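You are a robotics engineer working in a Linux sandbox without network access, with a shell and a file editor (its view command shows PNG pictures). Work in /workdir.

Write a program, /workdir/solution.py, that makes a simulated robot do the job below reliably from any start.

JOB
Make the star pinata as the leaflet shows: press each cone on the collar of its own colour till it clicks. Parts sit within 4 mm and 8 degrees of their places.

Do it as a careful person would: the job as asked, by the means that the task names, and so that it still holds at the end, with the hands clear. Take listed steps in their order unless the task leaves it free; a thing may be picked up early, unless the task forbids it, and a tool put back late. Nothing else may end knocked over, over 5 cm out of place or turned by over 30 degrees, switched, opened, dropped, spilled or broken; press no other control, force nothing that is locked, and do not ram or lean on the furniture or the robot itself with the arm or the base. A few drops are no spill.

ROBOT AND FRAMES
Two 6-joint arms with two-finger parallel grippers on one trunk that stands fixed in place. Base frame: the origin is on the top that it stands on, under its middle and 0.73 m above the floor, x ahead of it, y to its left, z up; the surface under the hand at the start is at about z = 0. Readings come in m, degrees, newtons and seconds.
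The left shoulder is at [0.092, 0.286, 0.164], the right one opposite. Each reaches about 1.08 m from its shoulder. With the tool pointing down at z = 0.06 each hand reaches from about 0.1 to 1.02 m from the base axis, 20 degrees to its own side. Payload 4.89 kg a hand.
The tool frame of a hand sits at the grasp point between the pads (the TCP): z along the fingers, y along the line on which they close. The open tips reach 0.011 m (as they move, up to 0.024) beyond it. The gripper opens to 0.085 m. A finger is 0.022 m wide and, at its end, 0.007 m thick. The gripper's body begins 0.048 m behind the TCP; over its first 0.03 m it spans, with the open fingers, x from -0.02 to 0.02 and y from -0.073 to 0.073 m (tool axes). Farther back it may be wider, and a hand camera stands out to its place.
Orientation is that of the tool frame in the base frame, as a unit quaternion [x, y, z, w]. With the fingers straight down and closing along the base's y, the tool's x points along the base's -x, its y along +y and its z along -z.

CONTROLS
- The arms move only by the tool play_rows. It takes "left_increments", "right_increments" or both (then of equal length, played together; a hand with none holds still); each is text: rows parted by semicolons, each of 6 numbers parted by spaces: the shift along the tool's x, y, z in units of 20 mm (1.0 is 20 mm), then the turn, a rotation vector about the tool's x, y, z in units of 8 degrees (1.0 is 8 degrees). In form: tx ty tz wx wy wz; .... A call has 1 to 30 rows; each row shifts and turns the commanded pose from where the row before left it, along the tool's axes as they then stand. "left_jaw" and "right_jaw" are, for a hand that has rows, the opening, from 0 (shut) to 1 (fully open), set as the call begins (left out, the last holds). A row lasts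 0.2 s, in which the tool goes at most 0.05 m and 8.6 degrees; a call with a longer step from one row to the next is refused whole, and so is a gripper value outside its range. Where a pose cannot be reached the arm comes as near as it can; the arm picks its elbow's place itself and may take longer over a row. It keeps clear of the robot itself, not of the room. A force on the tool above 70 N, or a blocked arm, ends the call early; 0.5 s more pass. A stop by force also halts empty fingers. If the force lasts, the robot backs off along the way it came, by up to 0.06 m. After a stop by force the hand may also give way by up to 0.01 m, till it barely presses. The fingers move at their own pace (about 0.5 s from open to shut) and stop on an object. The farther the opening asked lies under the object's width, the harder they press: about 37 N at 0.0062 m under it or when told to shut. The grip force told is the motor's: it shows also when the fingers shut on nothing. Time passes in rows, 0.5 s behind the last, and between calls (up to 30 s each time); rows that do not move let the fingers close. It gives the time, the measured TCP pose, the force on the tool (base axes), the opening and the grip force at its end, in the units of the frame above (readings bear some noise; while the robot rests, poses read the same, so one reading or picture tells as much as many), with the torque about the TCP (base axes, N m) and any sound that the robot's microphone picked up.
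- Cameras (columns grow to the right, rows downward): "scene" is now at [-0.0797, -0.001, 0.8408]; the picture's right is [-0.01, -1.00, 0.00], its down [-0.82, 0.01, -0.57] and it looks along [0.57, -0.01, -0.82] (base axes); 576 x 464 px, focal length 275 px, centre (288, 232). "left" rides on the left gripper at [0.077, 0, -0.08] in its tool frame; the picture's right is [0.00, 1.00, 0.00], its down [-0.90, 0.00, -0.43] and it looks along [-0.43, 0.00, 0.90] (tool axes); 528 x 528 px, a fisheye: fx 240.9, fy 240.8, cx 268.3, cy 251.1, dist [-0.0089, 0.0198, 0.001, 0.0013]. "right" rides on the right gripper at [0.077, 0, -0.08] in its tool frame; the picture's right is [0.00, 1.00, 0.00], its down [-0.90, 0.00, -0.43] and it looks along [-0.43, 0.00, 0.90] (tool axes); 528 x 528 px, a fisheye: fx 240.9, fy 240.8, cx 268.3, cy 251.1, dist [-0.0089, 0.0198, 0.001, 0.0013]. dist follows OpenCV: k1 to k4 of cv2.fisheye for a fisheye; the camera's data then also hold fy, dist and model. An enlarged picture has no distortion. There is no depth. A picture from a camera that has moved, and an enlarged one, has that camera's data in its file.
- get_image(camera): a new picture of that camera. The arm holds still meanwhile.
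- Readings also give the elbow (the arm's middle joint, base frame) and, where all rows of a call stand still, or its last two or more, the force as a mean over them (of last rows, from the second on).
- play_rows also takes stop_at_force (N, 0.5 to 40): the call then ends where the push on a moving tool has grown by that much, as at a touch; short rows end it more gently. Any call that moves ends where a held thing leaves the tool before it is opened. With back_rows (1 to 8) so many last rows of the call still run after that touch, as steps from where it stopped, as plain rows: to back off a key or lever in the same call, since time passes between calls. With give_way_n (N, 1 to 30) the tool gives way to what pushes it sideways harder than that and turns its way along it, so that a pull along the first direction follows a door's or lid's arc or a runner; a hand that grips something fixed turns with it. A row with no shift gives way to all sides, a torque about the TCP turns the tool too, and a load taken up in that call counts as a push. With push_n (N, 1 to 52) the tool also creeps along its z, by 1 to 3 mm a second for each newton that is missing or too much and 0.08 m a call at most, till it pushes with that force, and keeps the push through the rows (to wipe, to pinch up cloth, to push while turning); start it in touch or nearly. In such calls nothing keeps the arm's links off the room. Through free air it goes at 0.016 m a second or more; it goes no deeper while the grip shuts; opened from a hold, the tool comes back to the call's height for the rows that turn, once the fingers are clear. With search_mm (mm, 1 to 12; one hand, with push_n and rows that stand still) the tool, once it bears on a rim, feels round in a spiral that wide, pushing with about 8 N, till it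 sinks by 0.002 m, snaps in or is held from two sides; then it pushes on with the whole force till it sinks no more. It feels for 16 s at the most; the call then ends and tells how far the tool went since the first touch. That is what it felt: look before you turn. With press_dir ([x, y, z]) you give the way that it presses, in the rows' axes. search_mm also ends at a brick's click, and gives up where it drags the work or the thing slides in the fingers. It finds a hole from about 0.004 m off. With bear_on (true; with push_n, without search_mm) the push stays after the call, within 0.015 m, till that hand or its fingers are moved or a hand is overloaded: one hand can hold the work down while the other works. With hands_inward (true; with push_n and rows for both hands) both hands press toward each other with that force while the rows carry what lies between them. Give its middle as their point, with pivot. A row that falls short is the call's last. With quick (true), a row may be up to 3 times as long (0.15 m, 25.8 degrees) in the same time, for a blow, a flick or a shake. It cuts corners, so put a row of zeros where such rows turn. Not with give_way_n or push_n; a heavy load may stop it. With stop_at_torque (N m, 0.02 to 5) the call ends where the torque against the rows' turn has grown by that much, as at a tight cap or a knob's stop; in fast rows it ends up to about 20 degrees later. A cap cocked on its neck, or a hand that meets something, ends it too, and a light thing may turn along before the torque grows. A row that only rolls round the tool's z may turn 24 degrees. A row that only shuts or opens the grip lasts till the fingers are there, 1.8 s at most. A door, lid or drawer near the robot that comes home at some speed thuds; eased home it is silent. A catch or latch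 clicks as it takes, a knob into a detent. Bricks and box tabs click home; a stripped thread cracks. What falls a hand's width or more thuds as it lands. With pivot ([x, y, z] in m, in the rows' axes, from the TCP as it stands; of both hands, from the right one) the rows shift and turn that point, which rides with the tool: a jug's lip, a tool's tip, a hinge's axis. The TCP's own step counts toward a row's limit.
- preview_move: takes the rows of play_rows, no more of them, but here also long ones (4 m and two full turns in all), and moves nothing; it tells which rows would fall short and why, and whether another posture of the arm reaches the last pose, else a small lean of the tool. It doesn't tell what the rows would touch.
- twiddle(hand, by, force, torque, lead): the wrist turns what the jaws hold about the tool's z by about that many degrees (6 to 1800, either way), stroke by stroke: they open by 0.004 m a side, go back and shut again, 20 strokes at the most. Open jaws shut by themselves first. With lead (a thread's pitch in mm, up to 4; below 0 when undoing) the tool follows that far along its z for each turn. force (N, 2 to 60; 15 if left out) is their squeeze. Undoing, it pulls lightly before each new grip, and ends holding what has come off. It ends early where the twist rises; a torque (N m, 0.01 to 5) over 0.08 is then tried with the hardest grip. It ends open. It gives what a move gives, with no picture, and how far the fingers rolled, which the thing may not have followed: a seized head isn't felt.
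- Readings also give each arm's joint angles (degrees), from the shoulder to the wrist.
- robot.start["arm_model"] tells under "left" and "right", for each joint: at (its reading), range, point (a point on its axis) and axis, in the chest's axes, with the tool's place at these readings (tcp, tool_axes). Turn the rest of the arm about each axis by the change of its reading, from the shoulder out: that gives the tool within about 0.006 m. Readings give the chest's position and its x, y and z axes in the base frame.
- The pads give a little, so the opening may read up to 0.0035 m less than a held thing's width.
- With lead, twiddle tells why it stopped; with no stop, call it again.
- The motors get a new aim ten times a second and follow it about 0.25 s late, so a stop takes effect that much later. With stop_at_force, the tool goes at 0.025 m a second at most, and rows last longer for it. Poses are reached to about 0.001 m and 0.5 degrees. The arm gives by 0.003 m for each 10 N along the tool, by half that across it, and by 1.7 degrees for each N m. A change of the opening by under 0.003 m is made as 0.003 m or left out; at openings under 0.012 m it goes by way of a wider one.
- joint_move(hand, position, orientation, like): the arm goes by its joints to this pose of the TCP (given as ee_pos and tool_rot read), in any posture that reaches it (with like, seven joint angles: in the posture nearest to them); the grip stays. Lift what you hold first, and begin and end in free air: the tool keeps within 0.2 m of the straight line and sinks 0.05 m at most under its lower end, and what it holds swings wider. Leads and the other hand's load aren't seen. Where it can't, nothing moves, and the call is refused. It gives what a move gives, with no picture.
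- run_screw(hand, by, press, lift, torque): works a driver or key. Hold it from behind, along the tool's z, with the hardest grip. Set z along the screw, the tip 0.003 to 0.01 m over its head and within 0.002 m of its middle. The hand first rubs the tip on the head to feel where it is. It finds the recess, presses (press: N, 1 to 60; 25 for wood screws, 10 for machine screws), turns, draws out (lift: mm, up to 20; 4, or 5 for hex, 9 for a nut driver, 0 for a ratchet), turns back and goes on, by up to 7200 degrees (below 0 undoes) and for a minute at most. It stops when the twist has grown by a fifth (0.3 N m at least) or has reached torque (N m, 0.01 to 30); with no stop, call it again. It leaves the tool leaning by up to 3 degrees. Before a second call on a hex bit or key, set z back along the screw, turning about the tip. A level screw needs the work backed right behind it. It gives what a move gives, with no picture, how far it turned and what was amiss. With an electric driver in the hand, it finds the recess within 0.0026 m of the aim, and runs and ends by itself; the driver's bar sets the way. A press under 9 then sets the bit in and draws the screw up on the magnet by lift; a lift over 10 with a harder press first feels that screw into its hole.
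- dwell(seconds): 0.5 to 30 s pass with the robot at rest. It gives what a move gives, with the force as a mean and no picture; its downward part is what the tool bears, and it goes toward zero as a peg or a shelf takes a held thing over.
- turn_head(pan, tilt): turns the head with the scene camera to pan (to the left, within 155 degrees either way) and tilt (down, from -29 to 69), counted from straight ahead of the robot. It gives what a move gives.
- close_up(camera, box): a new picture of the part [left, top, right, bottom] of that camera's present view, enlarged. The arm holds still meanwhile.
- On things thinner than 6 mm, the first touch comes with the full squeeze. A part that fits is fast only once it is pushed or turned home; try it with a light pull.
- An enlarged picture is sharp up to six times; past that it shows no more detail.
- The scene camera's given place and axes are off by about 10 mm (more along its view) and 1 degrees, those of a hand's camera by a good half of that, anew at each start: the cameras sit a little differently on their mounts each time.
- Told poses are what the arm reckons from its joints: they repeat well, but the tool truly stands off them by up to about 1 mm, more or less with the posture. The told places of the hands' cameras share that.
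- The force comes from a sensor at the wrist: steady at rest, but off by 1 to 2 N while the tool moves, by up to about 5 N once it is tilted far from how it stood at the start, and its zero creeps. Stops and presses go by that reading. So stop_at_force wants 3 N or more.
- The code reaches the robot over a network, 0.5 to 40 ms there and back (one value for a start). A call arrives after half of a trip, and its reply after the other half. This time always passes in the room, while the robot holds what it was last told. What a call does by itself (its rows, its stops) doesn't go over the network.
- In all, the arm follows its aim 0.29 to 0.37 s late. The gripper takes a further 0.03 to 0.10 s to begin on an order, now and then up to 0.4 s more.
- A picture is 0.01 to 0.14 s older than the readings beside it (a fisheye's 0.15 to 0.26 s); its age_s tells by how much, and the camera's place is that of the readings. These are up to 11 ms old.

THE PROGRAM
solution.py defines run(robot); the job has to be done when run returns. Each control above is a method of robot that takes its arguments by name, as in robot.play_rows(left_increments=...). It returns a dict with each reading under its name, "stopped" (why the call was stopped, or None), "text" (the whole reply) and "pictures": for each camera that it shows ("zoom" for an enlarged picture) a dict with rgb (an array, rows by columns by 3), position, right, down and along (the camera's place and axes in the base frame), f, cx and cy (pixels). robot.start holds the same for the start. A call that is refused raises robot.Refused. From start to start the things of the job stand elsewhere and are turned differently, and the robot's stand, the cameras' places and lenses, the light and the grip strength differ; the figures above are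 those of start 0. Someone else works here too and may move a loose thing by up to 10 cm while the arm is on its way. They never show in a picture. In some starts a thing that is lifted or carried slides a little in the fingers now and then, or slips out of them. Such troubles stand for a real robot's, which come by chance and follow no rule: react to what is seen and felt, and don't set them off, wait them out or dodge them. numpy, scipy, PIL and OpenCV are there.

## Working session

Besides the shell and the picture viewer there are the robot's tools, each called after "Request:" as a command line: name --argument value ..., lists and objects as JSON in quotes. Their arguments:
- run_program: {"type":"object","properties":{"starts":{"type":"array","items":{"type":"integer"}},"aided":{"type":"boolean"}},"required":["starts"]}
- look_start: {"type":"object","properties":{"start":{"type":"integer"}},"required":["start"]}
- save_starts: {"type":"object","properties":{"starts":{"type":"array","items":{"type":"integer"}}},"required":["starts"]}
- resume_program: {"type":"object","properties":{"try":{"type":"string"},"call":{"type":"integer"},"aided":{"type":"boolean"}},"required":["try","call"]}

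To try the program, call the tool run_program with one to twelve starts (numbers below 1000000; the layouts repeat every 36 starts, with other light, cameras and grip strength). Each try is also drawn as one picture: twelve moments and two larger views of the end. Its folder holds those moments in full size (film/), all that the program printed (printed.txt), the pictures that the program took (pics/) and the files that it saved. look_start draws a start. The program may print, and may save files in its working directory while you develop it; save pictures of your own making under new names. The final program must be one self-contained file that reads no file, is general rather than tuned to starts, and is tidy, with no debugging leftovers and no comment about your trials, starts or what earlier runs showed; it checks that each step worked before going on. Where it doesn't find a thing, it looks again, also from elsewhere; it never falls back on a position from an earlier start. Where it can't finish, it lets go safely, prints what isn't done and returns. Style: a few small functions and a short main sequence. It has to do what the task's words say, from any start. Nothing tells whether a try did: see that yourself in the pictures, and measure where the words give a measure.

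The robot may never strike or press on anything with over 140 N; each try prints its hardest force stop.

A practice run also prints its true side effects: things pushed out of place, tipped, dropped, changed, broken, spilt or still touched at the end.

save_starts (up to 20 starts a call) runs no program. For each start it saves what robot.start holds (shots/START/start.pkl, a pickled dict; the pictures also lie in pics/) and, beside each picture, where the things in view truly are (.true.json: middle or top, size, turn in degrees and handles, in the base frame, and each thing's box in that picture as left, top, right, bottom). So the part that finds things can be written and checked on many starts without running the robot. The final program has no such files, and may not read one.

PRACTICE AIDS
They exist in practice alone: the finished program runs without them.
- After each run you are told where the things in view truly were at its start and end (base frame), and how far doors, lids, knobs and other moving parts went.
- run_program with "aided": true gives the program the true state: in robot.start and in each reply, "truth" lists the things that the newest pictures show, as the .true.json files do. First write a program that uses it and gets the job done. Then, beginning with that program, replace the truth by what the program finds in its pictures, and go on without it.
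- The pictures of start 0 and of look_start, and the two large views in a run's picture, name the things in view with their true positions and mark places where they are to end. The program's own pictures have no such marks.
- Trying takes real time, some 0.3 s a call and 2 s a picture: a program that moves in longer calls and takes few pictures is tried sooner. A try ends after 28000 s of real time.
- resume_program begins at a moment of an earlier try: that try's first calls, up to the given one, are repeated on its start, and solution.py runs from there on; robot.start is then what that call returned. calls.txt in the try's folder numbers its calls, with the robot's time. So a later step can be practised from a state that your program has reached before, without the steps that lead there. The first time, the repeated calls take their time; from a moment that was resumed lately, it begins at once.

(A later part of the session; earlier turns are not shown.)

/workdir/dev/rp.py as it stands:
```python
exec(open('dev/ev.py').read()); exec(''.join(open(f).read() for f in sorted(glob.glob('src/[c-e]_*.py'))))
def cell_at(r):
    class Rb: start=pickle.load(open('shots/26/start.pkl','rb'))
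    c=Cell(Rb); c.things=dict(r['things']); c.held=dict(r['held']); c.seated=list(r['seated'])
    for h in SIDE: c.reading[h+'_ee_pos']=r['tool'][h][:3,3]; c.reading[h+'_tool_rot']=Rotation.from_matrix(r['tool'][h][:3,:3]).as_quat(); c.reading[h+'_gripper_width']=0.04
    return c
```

```bash
cd /workdir && cat src/c_cell.py src/d_seeing.py
```

```text
# ---------------------------------------------------------------- the robot

DOWN = frame(pitch=180)    # fingers down, camera on the side of -x
OPEN = 0.066    # wide enough for a cone or a collar
MAST = grid([-0.03, 0.03], [-0.03, 0.03], np.arange(0, 0.9, 0.02))
# Spheres (x, y, z, radius) in the tool's frame: camera, the box opposite, palm, knuckles.
GRIPPER = np.array([(0.075, 0, -0.09, 0.026), (-0.035, 0, -0.096, 0.022), (0, 0, -0.075, 0.026),
                    (0, 0.042, -0.06, 0.022), (0, -0.042, -0.06, 0.022)])
# Spheres that fill a cone: a wreath in its mouth, and a row along its axis.
HELD = np.vstack([np.c_[rings(profile((8, 19)), 8)[0], np.full(8, 0.009)],
                  [(x, 0, 0, radius + 0.001) for x, radius in CONE[6::3]]])


def arm_spheres(hand, tool):
    """Spheres that cover an arm, and a measure of its room to the limits of its joints."""
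    side, axis = SIDE[hand], tool[:3, 2]
    base = np.array([0.06, 0.42 * side, 0.164])
    wrist = tool[:3, 3] - 0.242 * axis
    x, y, _ = wrist - base
    pan = np.arctan2(y, x) + side * np.arcsin(min(1, 0.134 / np.hypot(x, y)))
    out = np.array([np.cos(pan), np.sin(pan), 0])
    inward = side * np.cross(out, UP)
    link = unit(side * np.cross(inward, axis))
    knee = wrist - 0.1 * link
    ahead, above = (knee - base) @ out, (knee - base) @ UP
    span = np.hypot(ahead, above)
    rise = np.arctan2(above, ahead) + np.arccos(min(1, (0.027 + span ** 2) / (0.85 * span)))
    shoulder = base + 0.138 * inward
    elbow = shoulder + 0.425 * (np.cos(rise) * out + np.sin(rise) * UP)
    links = [(shoulder, elbow), (elbow + 0.03 * inward, elbow - 0.131 * inward),
             (elbow - 0.131 * inward, knee - 0.127 * inward), (knee - 0.16 * inward, knee),
             (knee - 0.035 * link, wrist), (wrist - 0.03 * axis, tool[:3, 3] - 0.125 * axis)]
    centres = np.vstack([np.linspace(a, b, int(norm(b - a) / 0.03) + 2) for a, b in links])
    roll = np.degrees(np.arccos(np.clip(-tool[:3, 0] @ link, -1, 1)))
    room = min(span - 0.19, 0.79 - span, np.hypot(x, y) - 0.16, norm(elbow[:2]) - 0.195,
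               (168 - roll) * 0.005, (0.9 - abs(axis @ inward)) * 0.2)
    return np.c_[centres, np.full(len(centres), 0.048)], room


class Cell:
    """The robot, with what it knows about the things before it."""

    def __init__(self, robot):
        self.robot, self.reading, self.heard = robot, dict(robot.start), ''
        self.things, self.seated, self.held = {}, [], {}
        self.mounts = {camera: np.eye(4) for camera in robot.start['pictures']}
        self.first_tool = {hand: self.tool(hand) for hand in SIDE}

    def tool(self, hand):
        pose = frame(self.reading[hand + '_ee_pos'])
        pose[:3, :3] = Rotation.from_quat(self.reading[hand + '_tool_rot']).as_matrix()
        return pose

    def force(self, hand):
        return np.array(self.reading[hand + '_force'])

    def opening(self, hand):
        return self.reading[hand + '_gripper_width']

    def grip_force(self, hand):
        return self.reading[hand + '_gripper_force']

    def surface(self, name):
        return placed(self.things[name], surface_of(name, self.seated))

    def photo(self, camera, points=None):
        """A new picture: the whole view, or the part with these points, enlarged."""
        if points is None:
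            return Picture(self.robot.get_image(camera=camera)['pictures'][camera], self.mounts[camera])
        first = Picture(self.robot.start['pictures'][camera], self.mounts[camera])
        if camera in SIDE:
            points = placed(self.first_tool[camera] @ inv(self.tool(camera)), points)
        pixels = first.pixels(points).clip(20, np.array(first.hsv.shape[1::-1]) - 20)
        box = np.r_[pixels.min(0) - 12, pixels.max(0) + 12].astype(int).tolist()
        return Picture(self.robot.close_up(camera=camera, box=box)['pictures']['zoom'], self.mounts[camera])

    def play(self, hand, path=(), opening=None, **options):
        """Leads a hand through these poses and lets it settle. Tells why it stopped, if it did."""
        poses = [self.tool(hand), *path]
        steps = [inv(a) @ b for a, b in zip(poses, poses[1:])] + [np.eye(4)] * 2
        rows = [np.r_[s[:3, 3] / 0.02, Rotation.from_matrix(s[:3, :3]).as_rotvec(degrees=True) / 8]
                for s in steps]
        if opening is not None:
            options[hand + '_jaw'] = float(np.clip(opening / 0.085, 0, 1))
        for part in np.array_split(rows, (len(rows) + 29) // 30):
            options[hand + '_increments'] = '; '.join(' '.join(f'{v:.4f}' for v in row) for row in part)
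            reply = self.robot.play_rows(**options)
            self.reading.update(reply)
            self.heard += str(reply.get('heard') or '')
            if reply['stopped']:
                break
        return reply['stopped']

    def jaws(self, hand, opening):
        self.play(hand, [self.tool(hand)] * 2, opening)

    def follow(self, hand, path, opening=None):
        stopped = self.play(hand, path, opening)
        if hand in self.held and self.grip_force(hand) < 10:    # a cone that slides gets loose
            self.jaws(hand, self.opening(hand) - 0.005)
        distance, angle = apart(self.tool(hand), path[-1])
        if stopped or distance > 0.008 or angle > 4:
            raise Trouble(f'the {hand} hand did not get there ({stopped or "out of reach"})')

    def move(self, hand, goal, step=0.02):
        self.follow(hand, line(self.tool(hand), goal, step))

    def shift(self, hand, by, step=0.02):
        return self.play(hand, line(self.tool(hand), moved(self.tool(hand), by), step))

    def feel(self, hand, goal):
        """Goes to the goal gently, ending at a touch. Tells how far short it stayed."""
        self.play(hand, line(self.tool(hand), goal, 0.005), stop_at_force=6)
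        return apart(self.tool(hand), goal)[0]

    def clearance(self, hand, opening=None, without=()):
        """A function that tells how far the arm stays from everything over some tool poses."""
        carried = [name for name, _ in self.held.values()]
        names = set(self.things) - {'board', *without, *carried}
        tree = cKDTree(np.vstack([MAST] + [self.surface(name) for name in names]))
        other, _ = arm_spheres(OTHER[hand], self.tool(OTHER[hand]))
        other = np.vstack([other, np.c_[placed(self.tool(OTHER[hand]), GRIPPER[:, :3]), GRIPPER[:, 3]]])
        half = (opening or self.opening(hand)) / 2 + 0.006
        local = np.vstack([GRIPPER, grid([0], [-half, half], [0.01, -0.01, -0.03], [0.011])])
        if hand in self.held:
            local = np.vstack([local, np.c_[placed(self.held[hand][1], HELD[:, :3]), HELD[:, 3]]])

        def at(tool):
            arm, room = arm_spheres(hand, tool)
            spheres = np.vstack([arm, np.c_[placed(tool, local[:, :3]), local[:, 3]]])
            centres, radii = spheres[:, :3], spheres[:, 3]
            gaps = np.minimum(tree.query(centres)[0], (cdist(centres, other[:, :3]) - other[:, 3]).min(1))
            over_board = (centres[:, 2] - radii - BOARD_TOP)[:len(arm) + len(GRIPPER)]
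            return min(room, (gaps - radii).min(), over_board.min())
        return lambda *tools: min(map(at, tools))

    def travel(self, hand, goal, opening=None):
        """Goes up, across and down to the goal, by the shortest route that is safe."""
        start, clear, best = self.tool(hand), self.clearance(hand, opening), (np.inf,)
        step = 0.02 if hand in self.held else 0.035
        for bulge, rise, long_way in product((0, 0.1), (0, 0.025, 0.05, 0.08, 0.12, 0.17), (False, True)):
            detour = 0.001 * (rise + bulge) + 0.0001 * long_way
            if detour < best[0]:
                path = route(start, goal, step, rise, bulge, long_way)
                gaps = np.array([clear(pose) for pose in path])
                risk = (np.maximum(0.02 - gaps, 0) ** 2).sum()
                best = min(best, (detour + risk, gaps.min(), path), key=lambda option: option[0])
        if best[1] < min(0, clear(start)) - 0.008:
            raise Trouble(f'the {hand} hand has no clear way')
        self.follow(hand, best[2], opening)


def choose(options, clearance, enough=0.015):
    """The first option with enough clearance, or else the one with the most."""
    return max(options, key=lambda option: min(clearance(option), enough))


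# ---------------------------------------------------------------- finding things

# Where each kind of thing may be: the middle, and the spans in x, y and yaw.
RANGE = dict(board=(frame((0.52, 0, BOARD_TOP)), (0.12, 0.2, 6)),
             leaflet=(frame((0.2, 0, 0)), (0.1, 0.24, 24)),
             ball=(frame((0.53, 0, BALL_HEIGHT)), (0.22, 0.34, 180)),
             cone=(frame((0.5, 0, 0.031)), (0.3, 0.66, 180)))
# How far a guess may be off, as fit takes it.
STANDING = (0.01, 0.01, 0.002, 0.5, 0.5, 8)
LYING = (0.01, 0.01, 0.006, 0, 5, 10)
AFAR = (0.01, 0.01, 0.0005, 0, 2, 10)
GRIPPED = (0.008, 0.003, 0.006, 0, 10, 3)
ON_COLLAR = (0.008, 0.002, 0.0002, 0, 0.3, 6)
NUDGED = (0.004, 0.004, 0.001, 0.3, 0.3, 2)
UNKNOWN = (0.01, 0.01, 0.01, 3, 3, 8)
COLLAR_ENDS = np.array([placed(seat, np.array([-0.027, 0, 0])) for seat in SEAT.values()])
MOUTH_VIEW = grid([-0.1, 0.035], [-0.04, 0.04], [0])


def cradled(cell, cone):
    gaps = [apart(cone, cell.things['board'] @ cradle) for cradle in CRADLES]
    return any(distance < 0.02 and angle < 15 for distance, angle in gaps)


def at_rest(cell, cone):
    """How a cone rests at this place and heading: level in a cradle, or else on its side."""
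    x, y, _ = cone[:3, 3]
    if cradled(cell, cone):
        return frame((x, y, BOARD_TOP + 0.028), heading(cone))
    on_board = (abs(placed(inv(cell.things['board']), cone[:3, 3])[:2]) < FOOTPRINT['board'][1:]).all()
    return frame((x, y, BOARD_TOP * on_board + 0.02), heading(cone), 8)


def spot(cell, picture, name, near=None, spread=None):
    """The pose of a thing in a picture, or None. With near, only that close to where it was."""
    guess, spans = RANGE.get(name, RANGE['cone'])
    if near and name not in FOOTPRINT:
        guess = cell.things[name]
        guess = at_rest(cell, guess) if name in ORDER else frame((*guess[:2, 3], BALL_HEIGHT))
        spans = near, near, 180
    pose, score = search(picture, marks_of(name, cell.seated), guess, spans)
    if score < 0.4 or name in FOOTPRINT:
        return pose if score > 0.4 else None
    guesses = [pose] if name == 'ball' else [at_rest(cell, pose @ frame(yaw=yaw)) for yaw in (0, 180)]
    spread = spread or (STANDING if name == 'ball' else AFAR)
    pose, share = max((fit(picture, parts_of(name, cell.seated), guess, spread) for guess in guesses),
                      key=lambda pair: pair[1])
    return pose if share > 0.4 else None


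def hide_ball(cell, picture):
    """Blanks the ball and its collars, so that they are not taken for cones."""
    picture.blank(placed(cell.things['ball'], 0.078 * unit(grid(*[(-1, -0.4, 0.4, 1)] * 3))))
    for seat in SEAT.values():
        picture.blank(placed(cell.things['ball'] @ seat, rings(profile((-8, 29), (30, 19))).reshape(-1, 3)))


def spot_all(cell, picture, names):
    """Notes where this picture shows the things. Returns the names that it does not show."""
    missing = []
    for name in names:
        if name in ORDER and 'ball' in cell.things:
            hide_ball(cell, picture)
        pose = spot(cell, picture, name, 0.024) if name in cell.things else None
        pose = spot(cell, picture, name) if pose is None else pose
        if pose is None:
            missing.append(name)
        else:
            cell.things[name] = pose
    return missing


def survey(cell):
    """Finds the ball and the loose cones from above, and from the hands if need be."""
    names = ['board', 'ball'] + [colour for colour in ORDER if colour not in cell.seated]
    table = placed(cell.things['board'], grid([-0.24, 0.24], [-0.55, 0.55], [0]))
    names = spot_all(cell, cell.photo('scene', table), names)
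    for camera in ('left', 'right', 'scene'):
        if names:
            names = spot_all(cell, cell.photo(camera), names)
    return names


def look_at(cell, hand, name):
    """Measures a thing from close by. Tells whether it is still where it was thought to be."""
    before = cell.things[name]
    extent = placed(before, grid([-0.08, 0.095], [-0.06, 0.06], [0]))
    picture = cell.photo(hand, cell.surface(name) if name == 'ball' else extent)
    if name != 'ball':
        hide_ball(cell, picture)
    pose = spot(cell, picture, name, 0.036, STANDING if name == 'ball' else LYING)
    if pose is not None:
        cell.things[name] = pose
    elif spot_all(cell, cell.photo(hand), [name]):
        raise Trouble(f'the {name} one is not in sight')
    distance, angle = apart(before, cell.things[name])
    return pose is not None and distance < 0.015 and angle < 12


def view_of_ball(cell, hand, turn):
    """A clear pose that shows the hand's camera the ball, with the wrist turned this far."""
    ball = cell.things['ball'][:3, 3]
    bearing = np.degrees(np.arctan2(ball[1] - 0.42 * SIDE[hand], ball[0]))
    views = [frame(ball, bearing + swing, -tilt) @ frame(yaw=turn) @ DOWN @ frame((-0.02, 0, -distance))
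             for tilt, swing, distance in product((0, 15, 30, 45), (0, -30, 30), (0.17, 0.21))]
    return choose(views, cell.clearance(hand), 0.04)


def view_of_cone(cell, hand, colour, turn):
    """A clear pose from which the hand's camera looks down on a cone."""
    cone = frame(cell.things[colour][:3, 3], heading(cell.things[colour]) + turn)
    views = [moved(cone @ frame(pitch=lean) @ DOWN, height * UP)
             for height, lean in product((0.07, 0.11, 0.15), (30, 15, 0))]
    return choose(views, cell.clearance(hand, OPEN), 0.008)


def sight_ball(cell, camera):
    """The camera's told pose, and the collars' places in the camera's frame."""
    picture = cell.photo(camera, cell.things['ball'][:3, 3] + 0.14 * unit(grid(*[(-1, 0, 1)] * 3)))
    pose = spot(cell, picture, 'ball', 0.06, UNKNOWN)
    if pose is None:
        raise Trouble('the ball is not in sight')
    return camera, picture.pose, placed(inv(picture.pose) @ pose, COLLAR_ENDS)


def calibrate(cell):
    """Works out how each camera really sits, from several views of the ball."""
    cameras, sightings = list(cell.mounts), [sight_ball(cell, 'scene')]
    for hand in SIDE:
        rest(cell, OTHER[hand])
        for turn in (-80, 0, 80):
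            cell.travel(hand, view_of_ball(cell, hand, turn * SIDE[hand]), 0.085)
            sightings.append(sight_ball(cell, hand))

    def unpack(values):
        errors = values[3:].reshape(3, 2, 3) * [[0.008], [1]]
        ball = moved(cell.things['ball'], [*values[:2] / 100, BALL_HEIGHT - cell.things['ball'][2, 3]],
                     values[2] * UP)
        return frame(ball[:3, 3], heading(ball)), {c: moved(np.eye(4), *e) for c, e in zip(cameras, errors)}

    def gaps(values):
        ball, errors = unpack(values)
        return np.ravel([placed(told @ errors[camera], seen) - placed(ball, COLLAR_ENDS)
                         for camera, told, seen in sightings])

    values = least_squares(lambda v: np.r_[gaps(v) / 0.002, v[3:]], np.zeros(21)).x
    if gaps(values).std() > 0.002:
        raise Trouble('the views of the ball disagree')
    cell.things['ball'], errors = unpack(values)
    cell.mounts = {camera: cell.mounts[camera] @ errors[camera] for camera in cameras}
```

```bash
cd /workdir && cat src/e_steps.py; cat dev/build.sh
```

```text
# ---------------------------------------------------------------- handling things

# The grip for pressing: the fingers lean toward the tip, so the camera sees mouth and collar.
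GRIP = frame(pitch=30) @ DOWN
GAP = 0.042    # how far from its seat a cone is lined up


def raised(pose, by=0.07):
    return moved(pose, by * UP)


def workplace(cell):
    """Where the ball is worked on: between the cradles, in line with a gap between them."""
    return cell.things['board'][:3, 3] + [0.075, 0, BALL_HEIGHT - BOARD_TOP]


def nearer_hand(cell, name):
    return 'left' if cell.things[name][1, 3] > workplace(cell)[1] else 'right'


def rest(cell, hand):
    """Takes a hand out of the way, above its own side."""
    side = SIDE[hand]
    poses = [frame((x, y * side, 0.26), 90 * side, lean) @ DOWN
             for lean, y, x in product((30, 0), (0.38, 0.33, 0.43), (0.54, 0.46, 0.6))]
    goal = choose(poses, cell.clearance(hand), 0.025)
    if apart(cell.tool(hand), goal)[0] > 0.01:
        cell.travel(hand, goal)


def squeeze(cell, hand, width):
    """Closes the fingers step by step on a thing at most this wide; a hard grip dents a cone."""
    aim = width
    while aim > width / 2 - 0.004:
        cell.jaws(hand, aim)
        if cell.grip_force(hand) > 14 and cell.opening(hand) > width / 2:
            return
        if cell.grip_force(hand) < 5:
            aim -= 0.0032
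        else:    # the fingers make no step under 3 mm, so they go back first
            aim = min(aim - 0.001, cell.opening(hand) - 0.0045)
            cell.jaws(hand, aim + 0.005)
    raise Trouble(f'the {hand} hand has no grip')


def grasp(cell, hand, grip, width, leeway=0.004):
    """Lowers the open hand to a grip and closes it."""
    cell.move(hand, moved(grip, -0.04 * grip[:3, 2] if grip[2, 3] > 0.2 else 0.04 * UP))
    short = cell.feel(hand, grip)
    if short > leeway:
        raise Trouble(f'the {hand} hand met something')
    if short > 0.002:
        cell.shift(hand, 0.005 * UP)
    squeeze(cell, hand, width)


def let_go(cell, hand, way=UP):
    """Opens the hand and draws it clear."""
    cell.jaws(hand, max(OPEN, cell.opening(hand)))
    cell.held.pop(hand, None)
    cell.shift(hand, 0.07 * way)


def relax(cell, hand, idle):
    """Gives way until the hand no longer presses."""
    for _ in range(8):
        load = cell.force(hand) - idle
        if norm(load) < 3:
            return
        cell.shift(hand, load * 0.0003)


def carry_leaflet(cell, goal):
    """Takes the leaflet stand by its top edge and slides it to the goal."""
    def clearance(option):
        hand, grip = option
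        at, to = cell.things['leaflet'] @ grip, goal @ grip
        return min(around[hand](at, at @ back), free[hand](*line(at, to, 0.04), to @ back))

    back = frame((0, 0, -0.06))
    grips = [FACE @ frame((-0.003, along, FACE_HEIGHT - 0.012), roll=lean) @ frame(yaw=yaw) @ DOWN
             for along, lean, yaw in product((0, -0.05, 0.05, -0.1, 0.1, -0.15, 0.15),
                                             (0, -20, 20, -40, 40), (90, -90))]
    around = {hand: cell.clearance(hand, 0.085) for hand in SIDE}
    free = {hand: cell.clearance(hand, 0.085, ['leaflet']) for hand in SIDE}
    hand, grip = choose([(hand, grip) for grip in grips for hand in SIDE], clearance)
    cell.travel(hand, cell.things['leaflet'] @ grip @ back, 0.085)
    grasp(cell, hand, cell.things['leaflet'] @ grip, 0.002)
    cell.move(hand, raised(cell.tool(hand), 0.003))
    cell.move(hand, raised(goal @ grip, 0.003), 0.008)
    cell.move(hand, goal @ grip)
    cell.things['leaflet'] = goal
    let_go(cell, hand, -cell.tool(hand)[:3, 2])
    rest(cell, hand)


def place_leaflet(cell, goal):
    """Gets the leaflet stand to the goal, unless it stands there."""
    if spot_all(cell, cell.photo('scene'), ['leaflet']):
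        raise Trouble('the leaflet is not in sight')
    distance, angle = apart(cell.things['leaflet'], goal)
    if distance > 0.012 or angle > 5:
        carry_leaflet(cell, goal)
        spot_all(cell, cell.photo('scene'), ['leaflet'])
        if apart(cell.things['leaflet'], goal)[0] > 0.015:
            raise Trouble('the leaflet did not follow')


def leaflet_in_way(cell):
    """Whether an arm would brush the leaflet stand at the far cradles or at the ball."""
    places = [(hand, workplace(cell) + [x, y * side, z]) for hand, side in SIDE.items()
              for x, y, z in ((0.045, 0.28, -0.03), (0, 0.1, 0), (0, 0.2, 0))]
    arms = np.vstack([arm_spheres(hand, frame(at, 90 * SIDE[hand]) @ GRIP)[0] for hand, at in places])
    return (cdist(arms[:, :3], cell.surface('leaflet')).min(1) - arms[:, 3]).min() < 0.015


def best_grip(cell, hand, colour, grips):
    """The first of these grips on a loose cone that is clear, and its clearance."""
    cone, clear = levelled(cell.things[colour]), cell.clearance(hand, OPEN, [colour])

    def clearance(grip):
        return clear(*[raised(cone @ grip, by) for by in (0, 0.035, 0.07)])
    grip = choose(grips, clearance, 0.008)
    return grip, clearance(grip)


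def measure_held(cell, hand, picture):
    """Notes how the cone lies in the fingers."""
    colour, in_hand = cell.held[hand]
    pose, share = fit(picture, parts_of(colour, ()), cell.tool(hand) @ in_hand, GRIPPED)
    if share < 0.3:
        raise Trouble(f'the {colour} cone is not in the hand as it should be')
    cell.held[hand] = colour, inv(cell.tool(hand)) @ pose


def pick_up(cell, hand, colour, grips):
    """Takes a loose cone with the best of these grips and lifts it clear."""
    for _ in range(4):
        grip, _ = best_grip(cell, hand, colour, grips)
        cell.travel(hand, view_of_cone(cell, hand, colour, heading(grip @ DOWN)), OPEN)
        if look_at(cell, hand, colour):
            break
    else:
        raise Trouble(f'the {colour} cone does not keep still')
    cone = levelled(cell.things[colour])
    # A lying cone is gripped level with the middle of its mouth, so the fingertips stay free.
    goal = raised(cone @ grip, max(0, -0.055 * cone[2, 0]))
    if apart(cell.tool(hand), goal)[1] > 20:
        cell.travel(hand, raised(goal))
    grasp(cell, hand, goal, 0.037 - 0.38 * grip[0, 3], leeway=0.01)
    tool = cell.tool(hand)
    cell.held[hand] = colour, inv(tool) @ cone
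    # A cone that reaches into another's mouth is drawn out along its axis first.
    clear, axis = cell.clearance(hand), unit(cone[:3, 0] * [1, 1, 0])
    ways = [moved(tool, slide * axis + 0.003 * UP) for slide in (0, -0.02, 0.02, -0.04, 0.04)]
    way = choose(ways, lambda way: clear(*line(way, raised(way, 0.05), 0.01)), 0.003)
    cell.follow(hand, line(tool, way, 0.01) + line(way, raised(way, 0.05), 0.01))
    measure_held(cell, hand, cell.photo(hand, placed(cell.tool(hand) @ cell.held[hand][1], MOUTH_VIEW)))


def put_aside(cell, hand):
    """Lays the held cone beside the row of cradles, where it is easy to take again."""
    colour, in_hand = cell.held[hand]
    side, clear = SIDE[hand], cell.clearance(hand, OPEN)
    spots = [*product([-0.15], (0.28, 0.31), (90, 65)), *product((-0.1, -0.04, 0.02), [0.43], (0, 30, 60))]
    places = [at_rest(cell, cell.things['board'] @ frame((x, y * side, 0), yaw * side)) for x, y, yaw in spots]
    place = choose(places, lambda place: clear(place @ inv(in_hand), place @ GRIP), 0.012)
    cell.travel(hand, raised(place @ inv(in_hand), 0.03))
    cell.feel(hand, raised(place @ inv(in_hand), -0.002))
    cell.things[colour] = cell.tool(hand) @ in_hand
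    let_go(cell, hand)


def move_aside(cell, colour):
    """Takes a cone by any grip that is clear, and lays it aside."""
    grips = [frame((along, 0, 0), turn, lean) @ DOWN for along, lean, turn
             in product((0, -0.012, 0.012), (30, 10, -10, -30, 45, -45), (0, 180))]
    near = nearer_hand(cell, colour)
    hand = choose([near, OTHER[near]], lambda hand: best_grip(cell, hand, colour, grips)[1], 0.002)
    pick_up(cell, hand, colour, grips)
    put_aside(cell, hand)
    rest(cell, hand)


def turn_ball(cell, hand, goal):
    """Takes the ball by its top collar and sets it to the goal."""
    def ends(yaw):
        grip = frame((0, 0, 0.087), yaw) @ DOWN
        ball = frame(cell.things['ball'][:3, 3], heading(cell.things['ball']))
        return ball @ grip, goal @ grip

    for _ in range(3):
        clear = cell.clearance(hand, OPEN, ['ball'])
        yaw = choose(range(0, 360, 20), lambda yaw: clear(*line(*ends(yaw), 0.04)), 0.05)
        cell.travel(hand, raised(ends(yaw)[0], 0.09), OPEN)
        if look_at(cell, hand, 'ball'):
            break
    else:
        raise Trouble('the ball does not keep still')
    start, end = ends(yaw)
    grasp(cell, hand, start, 0.046)
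    lift = 0.005 if apart(start, end)[0] > 0.015 else 0
    up = raised(start, lift + end[2, 3] - start[2, 3])
    there = moved(up, (end - up)[:3, 3] * [1, 1, 0])
    cell.follow(hand, line(start, up, 0.005) + line(up, there, 0.012)
                + line(there, raised(end, lift), 0.012) + [end])
    cell.things['ball'] = goal
    let_go(cell, hand)


def hold_ball(cell, hand, colour):
    """Turns the collar of this colour toward the other hand and grips the ball opposite it."""
    goal = frame(workplace(cell), -90 * SIDE[hand] - BEARING[colour])
    opposite = next(c for c in BEARING if BEARING[c] == (BEARING[colour] + 180) % 360)
    grip = SEAT[opposite] @ frame((-0.019 if opposite in cell.seated else -0.036, 0, 0)) @ GRIP

    def in_place():
        distance, angle = apart(cell.things['ball'], goal)
        return distance < 0.01 and angle < 4

    for _ in range(3):
        if not in_place():
            turn_ball(cell, hand, goal)
        cell.travel(hand, raised(cell.things['ball'] @ grip, 0.1), OPEN)
        if look_at(cell, hand, 'ball') and in_place():
            return grasp(cell, hand, cell.things['ball'] @ grip, 0.046)
    raise Trouble('the ball does not stay in place')


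def line_up(cell, hand, roll):
    """Brings the held cone before its collar, until a picture shows both on one axis."""
    colour = cell.held[hand][0]
    before = SEAT[colour] @ frame((GAP, 0, 0), roll=roll)
    cell.travel(hand, cell.things['ball'] @ before @ inv(cell.held[hand][1]))
    for _ in range(3):
        picture = cell.photo(hand, placed(cell.things['ball'] @ before, MOUTH_VIEW))
        measure_held(cell, hand, picture)
        parts = [(colour, SEAT[colour], FLANK)]
        if colour == 'pink':    # its collar does not stand out against the ball; the side cones do
            picture, parts = cell.photo(hand), parts_of('ball', cell.seated)[:-1]
        ball, share = fit(picture, parts, cell.things['ball'], NUDGED)
        if share < 0.3:
            raise Trouble(f'the {colour} collar is not before the cone')
        cell.things['ball'] = ball
        goal = ball @ before @ inv(cell.held[hand][1])
        distance, angle = apart(cell.tool(hand), goal)
        cell.move(hand, goal, 0.005)
        if distance < 0.004 and angle < 4:
            return


def push_home(cell, hand):
    """Pushes the lined-up cone onto its collar. Tells whether it clicked."""
    outward = (cell.things['ball'] @ SEAT[cell.held[hand][0]])[:3, 0]
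    start, idle, cell.heard = cell.tool(hand), cell.force(hand), ''
    on_collar = cell.feel(hand, moved(start, -GAP * outward)) < 0.02
    for _ in range(20 * on_collar):
        load = cell.force(hand) - idle
        if 'snap' in cell.heard or load @ outward > 45:
            break
        sideways = load - (load @ outward) * outward
        cell.shift(hand, 0.0001 * sideways - 0.0025 * outward)
    relax(cell, hand, idle)
    if 'snap' not in cell.heard:
        cell.move(hand, start, 0.005)
    return 'snap' in cell.heard


def sits_right(cell, camera, colour):
    """Whether a picture shows the cone home on its collar, as far as that view can tell."""
    around = cell.things['ball'][:3, 3] + 0.11 * unit(grid(*[(-1, 0, 1)] * 3))
    picture = cell.photo(camera, np.vstack([around, placed(cell.things['ball'] @ SEAT[colour], CONE[-1, 0] * np.eye(3)[0])]))
    cell.things['ball'], _ = fit(picture, parts_of('ball', cell.seated), cell.things['ball'], STANDING)
    seat = cell.things['ball'] @ SEAT[colour]
    _, y, z = placed(inv(seat), picture.pose[:3, 3])
    seat = seat @ frame(roll=np.degrees(np.arctan2(-y, z)))
    cone, share = fit(picture, parts_of(colour, ()), seat, ON_COLLAR)
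    distance, angle = apart(cone, seat)
    return share > 0.4 and distance < 0.004 and angle < 8


def check_seat(cell, hand, colour):
    """Notes a cone as seated if the hand's camera, or else the head's, shows it so."""
    cell.seated.append(colour)
    del cell.things[colour]
    if not sits_right(cell, hand, colour):
        rest(cell, hand)
        if not sits_right(cell, 'scene', colour):
            cell.seated.remove(colour)
            raise Trouble(f'the {colour} cone does not sit right')


def clear_the_way(cell, colour):
    """Moves aside the stray cones that the ball would sweep, or that hinder the next grip."""
    way = np.linspace(cell.things['ball'][:2, 3], workplace(cell)[:2], 8)
    for name in reversed(ORDER):
        if name in cell.things and not cradled(cell, cell.things[name]):
            swept = (norm(cell.things[name][:2, 3] - way[-1]) < STAR_RADIUS + 0.06
                     or cdist(cell.surface(name)[:, :2], way).min() < 0.12)
            hinders = (cdist(cell.surface(name), cell.surface(colour)).min() < 0.035
                       and best_grip(cell, nearer_hand(cell, colour), colour, [GRIP])[1] < -0.003)
            if swept or hinders:
                move_aside(cell, name)


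def fit_cone(cell, colour):
    """Presses one cone onto its collar."""
    if colour in survey(cell):
        raise Trouble(f'the {colour} cone is nowhere to be seen')
    clear_the_way(cell, colour)
    hand, roll = nearer_hand(cell, colour), 0
    if colour != 'pink':
        hold_ball(cell, OTHER[hand], colour)
    pick_up(cell, hand, colour, [GRIP])
    if colour == 'pink':
        seat, clear = cell.things['ball'] @ SEAT[colour] @ frame((GAP, 0, 0)), cell.clearance(hand, None, ['ball'])
        roll = choose(range(0, 360, 15), lambda r: clear(*[seat @ frame(roll=r) @ GRIP @ frame((0, 0, -d)) for d in (0, 0.07)]), 0.1)
    for _ in range(3):
        line_up(cell, hand, roll)
        if push_home(cell, hand):
            break
    else:
        raise Trouble(f'the {colour} cone does not click')
    let_go(cell, hand, UP if colour != 'pink' else -cell.tool(hand)[:3, 2])
    check_seat(cell, hand, colour)
    if colour != 'pink':
        let_go(cell, OTHER[hand])
    for hand in SIDE:
        rest(cell, hand)


def get_ready(cell):
    """Finds everything and calibrates the cameras."""
    if spot_all(cell, cell.photo('scene'), ['board', 'leaflet']) or 'ball' in survey(cell):
        raise Trouble('the board, the leaflet or the ball is not in sight')
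    calibrate(cell)
    rest(cell, 'right')
    spot_all(cell, cell.photo('scene'), ['board', 'leaflet'])


def recover(cell):
    """Frees both hands after a step went wrong, and takes them out of the way."""
    for hand in SIDE:
        if hand in cell.held and cell.grip_force(hand) > 5:
            put_aside(cell, hand)
        elif cell.tool(hand)[2, 3] < 0.2 or cell.opening(hand) < 0.06:
            let_go(cell, hand)
    for hand in SIDE:
        rest(cell, hand)


def attempt(cell, step, *arguments):
    """Tries a step several times. Tells whether it worked."""
    for again in range(4):
        try:
            if again:
                recover(cell)
            step(cell, *arguments)
            return True
        except (Trouble, cell.robot.Refused) as trouble:
            print('Trouble:', trouble)
    return False


def run(robot):
    cell = Cell(robot)
    if attempt(cell, get_ready):
        home = cell.things['leaflet']
        if leaflet_in_way(cell):
            attempt(cell, place_leaflet, frame((0.19, 0, 0)))
        for colour in ORDER:
            if not attempt(cell, fit_cone, colour):
                attempt(cell, recover)
                break
        if not attempt(cell, place_leaflet, home):
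            print('Not done: the leaflet is not back in its place.')
    missing = [colour for colour in ORDER if colour not in cell.seated]
    print('Not done: ' + ', '.join(missing) if missing else 'The star is complete.')
#!/bin/bash
cd /workdir; cat src/[a-e]_*.py > solution.py; [ "$1" = clean ] || cat dev/hooks.py >> solution.py; python3 -m py_compile solution.py; wc -l solution.py
```

```bash
cd /workdir && cat dev/hooks.py dev/sum.py dev/ev.py dev/ed.py; ls runs | tail -30; ls runs/024_start11; cat dev/leaf5.py
```

```text
# ================================================================ development hooks
import sys, pickle, time, traceback
_log=open('debug.txt','w'); _rec=[]; _S=dict(truth={},n=0,cell=None)
def L(*a): print('%5.0f'%_S['cell'].reading['t'],*a,file=_log,flush=True)
def _f(v,k=1000,d=1): return '('+','.join('%.*f'%(d,x*k) for x in np.ravel(v))+')'
class _Proxy:
    def __init__(s,r): s._r=r; s.start=r.start; s.Refused=r.Refused
    def __getattr__(s,n):
        def call(**k):
            o=getattr(s._r,n)(**k); _S['n']+=1
            if o.get('truth'): _S['truth']={t['name'].replace(' cone','').replace('pinata ',''):t for t in o['truth']}
            x={k2:v for k2,v in o.items() if not any(k2.startswith(p) for p in ['left_','right_','chest','head ','head','pictures','stopped','text','truth']) and k2 not in('t','stops so far') and 'allow' not in k2 and v!=''}
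            if o.get('heard'): x['heard']=o['heard']
            if o['stopped'] or (x and x!=_S.get('x')): L('   #%d'%_S['n'],str(o['stopped']).split('; the comm')[0],x)
            _S['x']=x
            return o
        return call
_photo=Cell.photo
def photo(self,camera,points=None):
    p=_photo(self,camera,points); p.idx=len(_rec); p.who=sys._getframe(1).f_code.co_name
    _rec.append(dict(who=p.who,camera=camera,data={k:v for k,v in p.data.items() if k!='rgb'},mount=self.mounts[camera],truth=_S['truth'],things=dict(self.things),seated=list(self.seated),held=dict(self.held),tool={h:self.tool(h) for h in SIDE},fits=[],call=_S['n']))
    return p
Cell.photo=photo
def _err(name,pose):
    t=_S['truth'].get(name)
    if not t: return ''
    if name in ORDER:
        e=placed(pose,np.array([0.0104,0,0]))-t['centre']
        return 'err%s tilt %.1f/%s'%(_f(e),np.degrees(np.arccos(pose[2,0])),t.get('tilt'))
    return 'err%s yaw %.1f'%(_f((pose[:3,3]-t['centre'])[:3 if name=='ball' else 2]),wrapped(heading(pose)-t['yaw']+(0 if name=='ball' else 90)))
_fit=fit
def fit(picture,parts,guess,spread):
    pose,share=_fit(picture,parts,guess,spread); name=parts[0][0] if len(parts)==1 and parts[0][2] is FOIL else 'ball'
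    _rec[picture.idx]['fits'].append((name,[(c,s,"FOIL" if sh is FOIL else "COLLAR" if sh is COLLAR else "FLANK") for c,s,sh in parts],guess,spread,pose,share))
    if sys._getframe(1).f_code.co_name not in('spot','<genexpr>','<listcomp>'):
        d=inv(guess)@pose
        L('  fit p%d'%picture.idx,picture.who,name,'%.2f'%share,'moved',_f(d[:3,3]),_f(Rotation.from_matrix(d[:3,:3]).as_rotvec(degrees=True),1),_err(name,pose))
    return pose,share
_spot=spot
def spot(cell,picture,name,*a,**k):
    pose=_spot(cell,picture,name,*a,**k); sh=[round(float(f[5]),2) for f in _rec[picture.idx]['fits'] if f[0]==name]
    if picture.who!='survey' or pose is None or name=='pink' and not cell.seated: L('  spot p%d'%picture.idx,picture.who,name,sh,None if pose is None else _f(pose[:3,3],1000,0)+' %.0f '%heading(pose)+_err(name,pose))
    return pose
spot.__name__='spot'
def _trace(n):
    f=globals()[n]
    def g(cell,*a,**k):
        L(n,*[x for x in a if isinstance(x,str)],'#%d'%_S['n'])
        try: r=f(cell,*a,**k)
        except Trouble as t: L('  TROUBLE in',n,t); raise
        if n=='grasp': L('  width',cell.opening(a[0]),cell.reading[a[0]+'_gripper_force'],'off',_f(cell.tool(a[0])[:3,3]-a[1][:3,3]),'F',cell.force(a[0]))
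        if n=='calibrate':
            for c,m in cell.mounts.items(): L('  mount',c,_f(m[:3,3]),_f(Rotation.from_matrix(m[:3,:3]).as_rotvec(degrees=True),1,2))
            L('  ball',_err('ball',cell.things['ball']))
        return r
    globals()[n]=g
for _n in ['calibrate','grasp','carry_leaflet','pick_up','put_aside','turn_ball','hold_ball','line_up','push_home','check_seat','fit_cone','recover']: _trace(_n)
_shift=Cell.shift
def shift(self,hand,by,step=0.02):
    r=_shift(self,hand,by,step); who=sys._getframe(1).f_code.co_name
    if who in('push_home','relax'): L('   ',who,_f(self.tool(hand)[:3,3]),'F',self.force(hand),'other',self.force(OTHER[hand]),'w',self.opening(hand),self.reading[hand+'_gripper_force'])
    return r
Cell.shift=shift
_init=Cell.__init__
def init(self,robot): _init(self,robot); _S['cell']=self
Cell.__init__=init
_run=run
def run(robot):
    t0=time.time()
    try: _run(_Proxy(robot))
    except Exception: L(traceback.format_exc()); raise
    finally:
        L('END calls',_S['n'],'pictures',len(_rec),'real %.0f'%(time.time()-t0)); pickle.dump(_rec,open('rec.pkl','wb'))
_jaws=Cell.jaws
def jaws(self,hand,opening):
    _jaws(self,hand,opening); who=sys._getframe(1).f_code.co_name
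    if who=='squeeze': _S.setdefault('sq',[]).append('%.1f>%.1f@%.0f'%(opening*1000,self.opening(hand)*1000,self.grip_force(hand)))
    if who=='follow': L('  RETIGHTEN',self.opening(hand),self.grip_force(hand))
Cell.jaws=jaws
_sq=squeeze
def squeeze(cell,hand,width):
    _S['sq']=[]
    try: _sq(cell,hand,width)
    finally: L('  squeeze',*_S['sq'])
import sys,glob,re
for d in sorted(glob.glob('runs/%s*'%sys.argv[1]),key=lambda d:int(d.split('start')[1])):
    try: L=open(d+'/debug.txt').read().split('\n')
    except FileNotFoundError: print(d,'no debug'); continue
    snaps=[];out=[];prev=None;last=''
    for i,l in enumerate(L):
        if "'snap'" in l:
            m=re.search(r'F \[([^\]]*)\]',L[i+1]) 
            snaps.append('%.0f'%max(abs(float(v)) for v in m.group(1).split()) if m else '?')
            continue
        if 'TROUBLE' in l:
            k=l[:5]+l.split('TROUBLE in ')[1].split(' ',1)[1]
            if k!=prev: out.append(l[:130])
            prev=k
        elif re.match(r' *\d+ +#\d+ ',l) and 'None {}' not in l and 'changed by as much' not in l: out.append(l[:170])
        elif 'Error' in l or 'Traceback' in l: out.append(l[:170])
        elif 'END' in l: last=l
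    print('==',d[5:],'snaps',' '.join(snaps),'|',last.strip())
    n=int(sys.argv[2]) if len(sys.argv)>2 else 8
    for l in out[:n]: print(l)
    if len(out)>n: print('   ... %d more'%(len(out)-n))
import sys, json, pickle, time, os
src=open('src/a_shapes.py').read()+open('src/b_vision.py').read()
exec(src)
from PIL import Image
def truth(i):
    T={}
    for c in ['scene','left','right']:
        for t in json.load(open(f'shots/{i}/pics/000_{c}.true.json'))['things']: T[t['name'].replace(' cone','').replace('pinata ','')]=t
    return T
def draw(pic,items,scale=1):
    im=np.ascontiguousarray(pic.data['rgb']).copy()
    if scale!=1: im=cv2.resize(im,None,fx=scale,fy=scale,interpolation=cv2.INTER_CUBIC)
    dot=lambda p,c: cv2.circle(im,tuple(int(v) for v in np.round((p+0.5)*scale-0.5).clip(-9,9999)),1,c,-1)
    for name,pose,seated in items:
        if name in('leaflet','board'):
            for col,P,w in marks_of(name,()):
                if w>0:
                    for p in pic.pixels(placed(pose,P)): dot(p,(255,0,0) if col!='table' else (0,255,0))
            continue
        try: pts,px,n,real=find_edges(pic,parts_of(name,seated),pose,0.002)
        except Trouble: continue
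        for p,q,r in zip(pic.pixels(placed(pose,pts)),px,real):
            dot(p,(255,255,255) if r else (0,0,0))
            if r and norm(p-q)>1: dot(q,(0,255,255))
    return im
import glob
def records(run):
    d='runs/'+run; R=pickle.load(open(d+'/rec.pkl','rb'))
    fs=[f for f in sorted(glob.glob(d+'/pics/*.png'),key=lambda f:int(os.path.basename(f).split('_')[0])) if not os.path.basename(f).startswith('000')]
    assert len(fs)==len(R),(len(fs),len(R))
    for r,f in zip(R,fs): r['file']=f
    return R
def pic_of(r): return Picture({**r['data'],'rgb':np.array(Image.open(r['file']).convert('RGB'))},r['mount'])
def sheet(ims,cols,size=640,out='m.png'):
    W=Image.new('RGB',(cols*size,size*((len(ims)+cols-1)//cols)))
    for i,m in enumerate(ims):
        m=Image.fromarray(m); k=size/max(m.size); W.paste(m.resize((int(m.size[0]*k),int(m.size[1]*k)),Image.LANCZOS),(size*(i%cols),size*(i//cols)))
    W.save(out)
def drawfits(r,scale=2):
    pic=pic_of(r); im=cv2.resize(pic.data['rgb'],None,fx=scale,fy=scale,interpolation=cv2.INTER_CUBIC)
    dot=lambda p,c: cv2.circle(im,tuple(int(v) for v in np.round((p+0.5)*scale-0.5).clip(-9,9999)),2,c,-1)
    best={}
    for f in r['fits']:
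        if f[0] not in best or f[5]>best[f[0]][5]: best[f[0]]=f
    for name,parts,guess,spread,pose,share in best.values():
        pts,px,n,real=find_edges(pic,[(c,s,shp(foil)) for c,s,foil in parts],pose,0.003)[:4]
        for p,q,ok in zip(pic.pixels(placed(pose,pts)),px,real):
            dot(p,(255,255,255) if ok else (0,0,0))
            if ok and norm(p-q)>1: dot(q,(0,255,255))
    cv2.putText(im,'%s %s'%(os.path.basename(r['file']),r['who']),(5,30),0,1,(255,255,0),2)
    return im
def shp(f): return globals()[f] if isinstance(f,str) else FOIL if f else COLLAR
import glob
def sub(old,new,count=1):
    hits=[f for f in sorted(glob.glob('/workdir/src/*.py')) if old in open(f).read()]
    assert len(hits)==1,(hits,old)
    s=open(hits[0]).read(); assert count!=1 or s.count(old)==1,(s.count(old),old)
    open(hits[0],'w').write(s.replace(old,new))
def fn(name,new):
    """replace a top-level def or a method"""
    import re
    for f in sorted(glob.glob('/workdir/src/*.py')):
        s=open(f).read(); m=re.search(r'^( *)def %s\('%name,s,re.M)
        if m:
            ind=len(m.group(1)); lines=s[m.start():].split('\n'); n=1
            while n<len(lines) and (not lines[n].strip() or len(lines[n])-len(lines[n].lstrip())>ind): n+=1
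            while not lines[n-1].strip(): n-=1
            open(f,'w').write(s[:m.start()]+new.strip('\n')+'\n'+'\n'.join(lines[n:])); return
    raise KeyError(name)
018_start19
018_start2
018_start22
018_start24
018_start3
018_start35
018_start5
018_start7
018_start9
019_start17
020_start17
021_start17
022_start17
022_start53
022_start89
023_start17
023_start53
023_start89
024_start11
024_start13
024_start14
024_start17
024_start25
024_start28
024_start30
024_start37
024_start38
024_start53
024_start8
024_start9
calls.txt
debug.txt
film
film.png
pics
printed.txt
rec.pkl
solution.py
exec(open('dev/rp.py').read())
L=pickle.load(open('dev/layouts.pkl','rb'))
def gap(board,leaf):
    w=np.r_[board,0.068]+[0.075,0,0]; out=[]
    for hand,side in SIDE.items():
        out.append([round(1000*(cdist(a[:,:3],placed(leaf,surface_of('leaflet',()))).min(1)-a[:,3]).min()) for a in [arm_spheres(hand,frame(w+[x,y*side,z],90*side)@GRIP)[0] for x,y,z in ((0.045,0.28,-0.03),(0,0.1,0),(0,0.2,0))]])
    return out
for b in ((0.535,0.052),(0.535,0.103),(0.535,-0.048),(0.485,0.052)):
    print(b)
    for x in (0.165,0.19,0.215): print('  ',x,*[str(gap(b,frame((x,y,0)))).replace(' ','') for y in (-0.03,0,0.03,0.06)])
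for i in range(36):
    l=L[i]['leaflet']; g=gap(L[i]['board'][:2,3],l); print(i,(1000*l[:2,3]).round().astype(int),round(heading(l)),(1000*L[i]['board'][:2,3]).round().astype(int),min(g[0]),min(g[1]),end=' | ' if i%3<2 else '\n')
```

```bash
cd /workdir && cat dev/fake.py dev/allfake.sh dev/respot.py dev/leaf4.py dev/leaf2.py dev/dbg1.py; ls shots | head -80; df -h /workdir | tail -1
```

```text
"""kinematic dry run with true poses: prints clearances of the whole sequence"""
import sys, json, pickle, time, glob
exec(''.join(open(f).read() for f in sorted(glob.glob('src/[a-e]_*.py'))))
class Fake:
    class Refused(Exception): pass
    def __init__(s,i): s.start=pickle.load(open(f'shots/{i}/start.pkl','rb'))
log=[]
def play(self,hand,path=(),opening=None,**o):
    if len(path):
        self.reading[hand+'_ee_pos']=path[-1][:3,3]; self.reading[hand+'_tool_rot']=Rotation.from_matrix(path[-1][:3,:3]).as_quat()
    if opening is not None: self.reading[hand+'_gripper_width']=opening+0.005; self.reading[hand+'_gripper_force']=20
    self.heard+='snap'; self.rows=getattr(self,'rows',0)+len(path)+4.5
Cell.play=play; Cell.photo=lambda *a:None
_tr=Cell.travel
def travel(self,hand,goal,opening=None):
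    clear=self.clearance(hand,opening); f=self.follow
    def follow(h,path,op=None):
        c=clear(*path)
        if c<0.006: log.append('%s:%s %.0f/%.0f'%(sys._getframe(3).f_code.co_name,hand[0],c*1000,clear(goal)*1000))
        f(h,path,op)
    self.follow=follow
    try: _tr(self,hand,goal,opening)
    finally: del self.follow
Cell.travel=travel
_ch=choose
def choose(options,clearance,enough=0.015):
    o=_ch(options,clearance,enough); c=clearance(o); n=sys._getframe(1).f_code.co_name
    if c<min(enough,0.008) or n=='carry_leaflet': log.append('%s? %.0f'%(n,c*1000))
    return o
look_at=lambda *a:True
measure_held=lambda *a:None
survey=lambda c:[]
_spot_all=spot_all
def fit(p,parts,g,s): return g,1
sits_right=lambda *a:True
for i in map(int,sys.argv[1:]):
    log.clear(); r=Fake(i); cell=Cell(r); t0=time.time()
    cell.things=pickle.load(open('dev/layouts.pkl','rb'))[i]
    try:
        for hand in SIDE:
            rest(cell,OTHER[hand])
            for turn in (-80,0,80): cell.travel(hand,view_of_ball(cell,hand,turn*SIDE[hand]),0.085)
        rest(cell,'right'); home=cell.things['leaflet']; w=leaflet_in_way(cell)
        if w: carry_leaflet(cell,frame((0.19,0,0)))
        for c in ORDER: log.append('['+c[0]+']'); fit_cone(cell,c)
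        if w: carry_leaflet(cell,home)
    except Trouble as t: log.append('TROUBLE %s'%t)
    print(i,'%.0fs cpu %.0fs sim'%(time.time()-t0,cell.rows*0.2),' '.join(log),flush=True)
(python3 dev/fake.py $(seq 0 2 35) > /tmp/f0.txt & python3 dev/fake.py $(seq 1 2 35) > /tmp/f1.txt; wait); sort -n /tmp/f0.txt /tmp/f1.txt | sed -E 's/ ?\[[a-z]\]//g; s/s cpu//; s/s sim//; s/ carry_leaflet\? [12][0-9]//g; s/ best_grip\? -?[0-9]+//g' | cut -c1-220 | tr '\n' '|'
exec(open('dev/rp.py').read())
import collections
_fit=fit; last=[]
def fit(p,parts,g,s):
    o=_fit(p,parts,g,s); last.append(o[1]); return o
S=collections.defaultdict(list)
for run in sys.argv[1:]:
    for i,r in enumerate(records(run)):
        if i<9 or r['who'] not in('survey','look_at') or not r['fits']: continue
        c=cell_at(r); pic=pic_of(r)
        for name in dict.fromkeys(f[0] for f in r['fits']):
            if name!='ball': hide_ball(c,pic)
            last.clear()
            if name not in c.things: continue
            pose=spot(c,pic,name,0.036,STANDING if name=='ball' else LYING) if r['who']=='look_at' else spot(c,pic,name,0.024)
            t=r['truth'].get(name)
            if not t: continue
            if pose is None: print(run,i,r['who'],name,'none',np.round(last,2),'moved %.0f'%(1000*norm(c.things[name][:2,3]-t['centre'][:2]))); continue
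            e=1000*((pose[:3,3] if name=='ball' else placed(pose,np.array([0.0104,0,0])))-t['centre'])
            S[r['who'],'ball%d'%(len(c.seated)>3) if name=='ball' else 'cradled' if cradled(c,pose) else 'stray'].append([*e,max(last),min(last)])
            if abs(e).max()>6 or max(last)<0.5: print(run,i,r['who'],name,e.round(1),np.round(last,2))
            if name=='ball': c.things[name]=pose
np.set_printoptions(precision=2,suppress=True,linewidth=150)
for k,v in S.items(): v=np.array(v); print(k,len(v),'mean',v.mean(0),'sd',v.std(0)[:3],'minshare %.2f maxwrong %.2f'%(v[:,3].min(),v[:,4].max()))
exec(open('dev/ev.py').read())
def test(tag,p,T):
    out=[]
    for name,g,sp in (('leaflet',frame((0.2,0,0)),(0.1,0.24,24)),('board',frame((0.52,0,0.009)),(0.12,0.2,6))):
        pose,sc=search(p,marks_of(name,()),g,sp)
        e=np.r_[1000*(pose[:2,3]-T[name]['centre'][:2]),wrapped(heading(pose)-T[name]['yaw']+90)] if name in T else np.full(3,np.nan)
        out+=[sc,*e]
    return out
A=[test(i,Picture(pickle.load(open(f'shots/{i}/start.pkl','rb'))['pictures']['scene'],np.eye(4)),truth(i)) for i in range(36)]
B=[test(d,pic_of(r),r['truth']) for d in sorted(glob.glob('runs/018*')) for r in records(d[5:])[1:] if r['who'] in('get_ready','place_leaflet')]
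np.set_printoptions(precision=2,suppress=True,linewidth=150)
for M in (A,B):
    M=np.array(M); print(len(M)); [print(f.__name__,f(M,0)) for f in (np.nanmin,np.nanmean,np.nanmax,np.nanstd)]
exec(open('dev/ev.py').read())
ims=[]
for a in sys.argv[1:]:
    run,k=a.split(':'); r=records(run)[int(k)]
    p=pic_of(r); pose,sc=search(p,marks_of('leaflet',()),frame((0.2,0,0)),(0.1,0.24,24))
    im=draw(p,[('leaflet',pose,())],2)[400:860,250:900].copy()
    for q in p.pixels(placed(pose@FACE,grid([0],[-.21,.21],[0,.303]))): cv2.circle(im,(int(q[0]*2-250),int(q[1]*2-400)),4,(255,255,0),1)
    cv2.putText(im,'%s %.2f'%(a,sc),(5,30),0,1,(255,255,0),2); ims.append(im)
W=np.vstack([np.hstack(ims[i:i+3]) for i in range(0,len(ims),3)]); Image.fromarray(W).save('m.png')
import sys; args=sys.argv[1:]; sys.argv[1:]=[]
src=open('dev/fake.py').read(); head,loop=src.split("for i in map(int,sys.argv[1:]):")
exec(head)
_c2=choose
def choose(options,clearance,enough=0.015):
    n=sys._getframe(1).f_code.co_name; o=_ch(options,clearance,enough)
    if n=='put_aside': print('  places',[round(clearance(x)*1000) for x in options])
    if n=='best_grip': print('  grip',sys._getframe(2).f_code.co_name,sys._getframe(1).f_locals['hand'],sys._getframe(1).f_locals['colour'],round(o[0,3],3),np.round(Rotation.from_matrix((o@DOWN)[:3,:3]).as_euler('ZYX',degrees=True)[:2]),round(clearance(o)*1000)) if len(options)>1 or clearance(o)<0.008 else 0
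    return o
for i in args:
    th=pickle.load(open('dev/layouts.pkl','rb'))[int(i)]; print(i,{k:(np.round(th[k][:2,3],3).tolist(),round(heading(th[k]))) for k in('pink','ball','board','leaflet')})
    sys.argv[1:]=[i]; exec("for i in map(int,sys.argv[1:]):"+loop)
0
1
10
11
12
13
14
15
16
17
18
19
2
20
21
22
23
24
25
26
27
28
29
3
30
31
32
33
34
35
4
5
6
7
8
9
/dev/vda        252G  2.7G   79G   4% /
```

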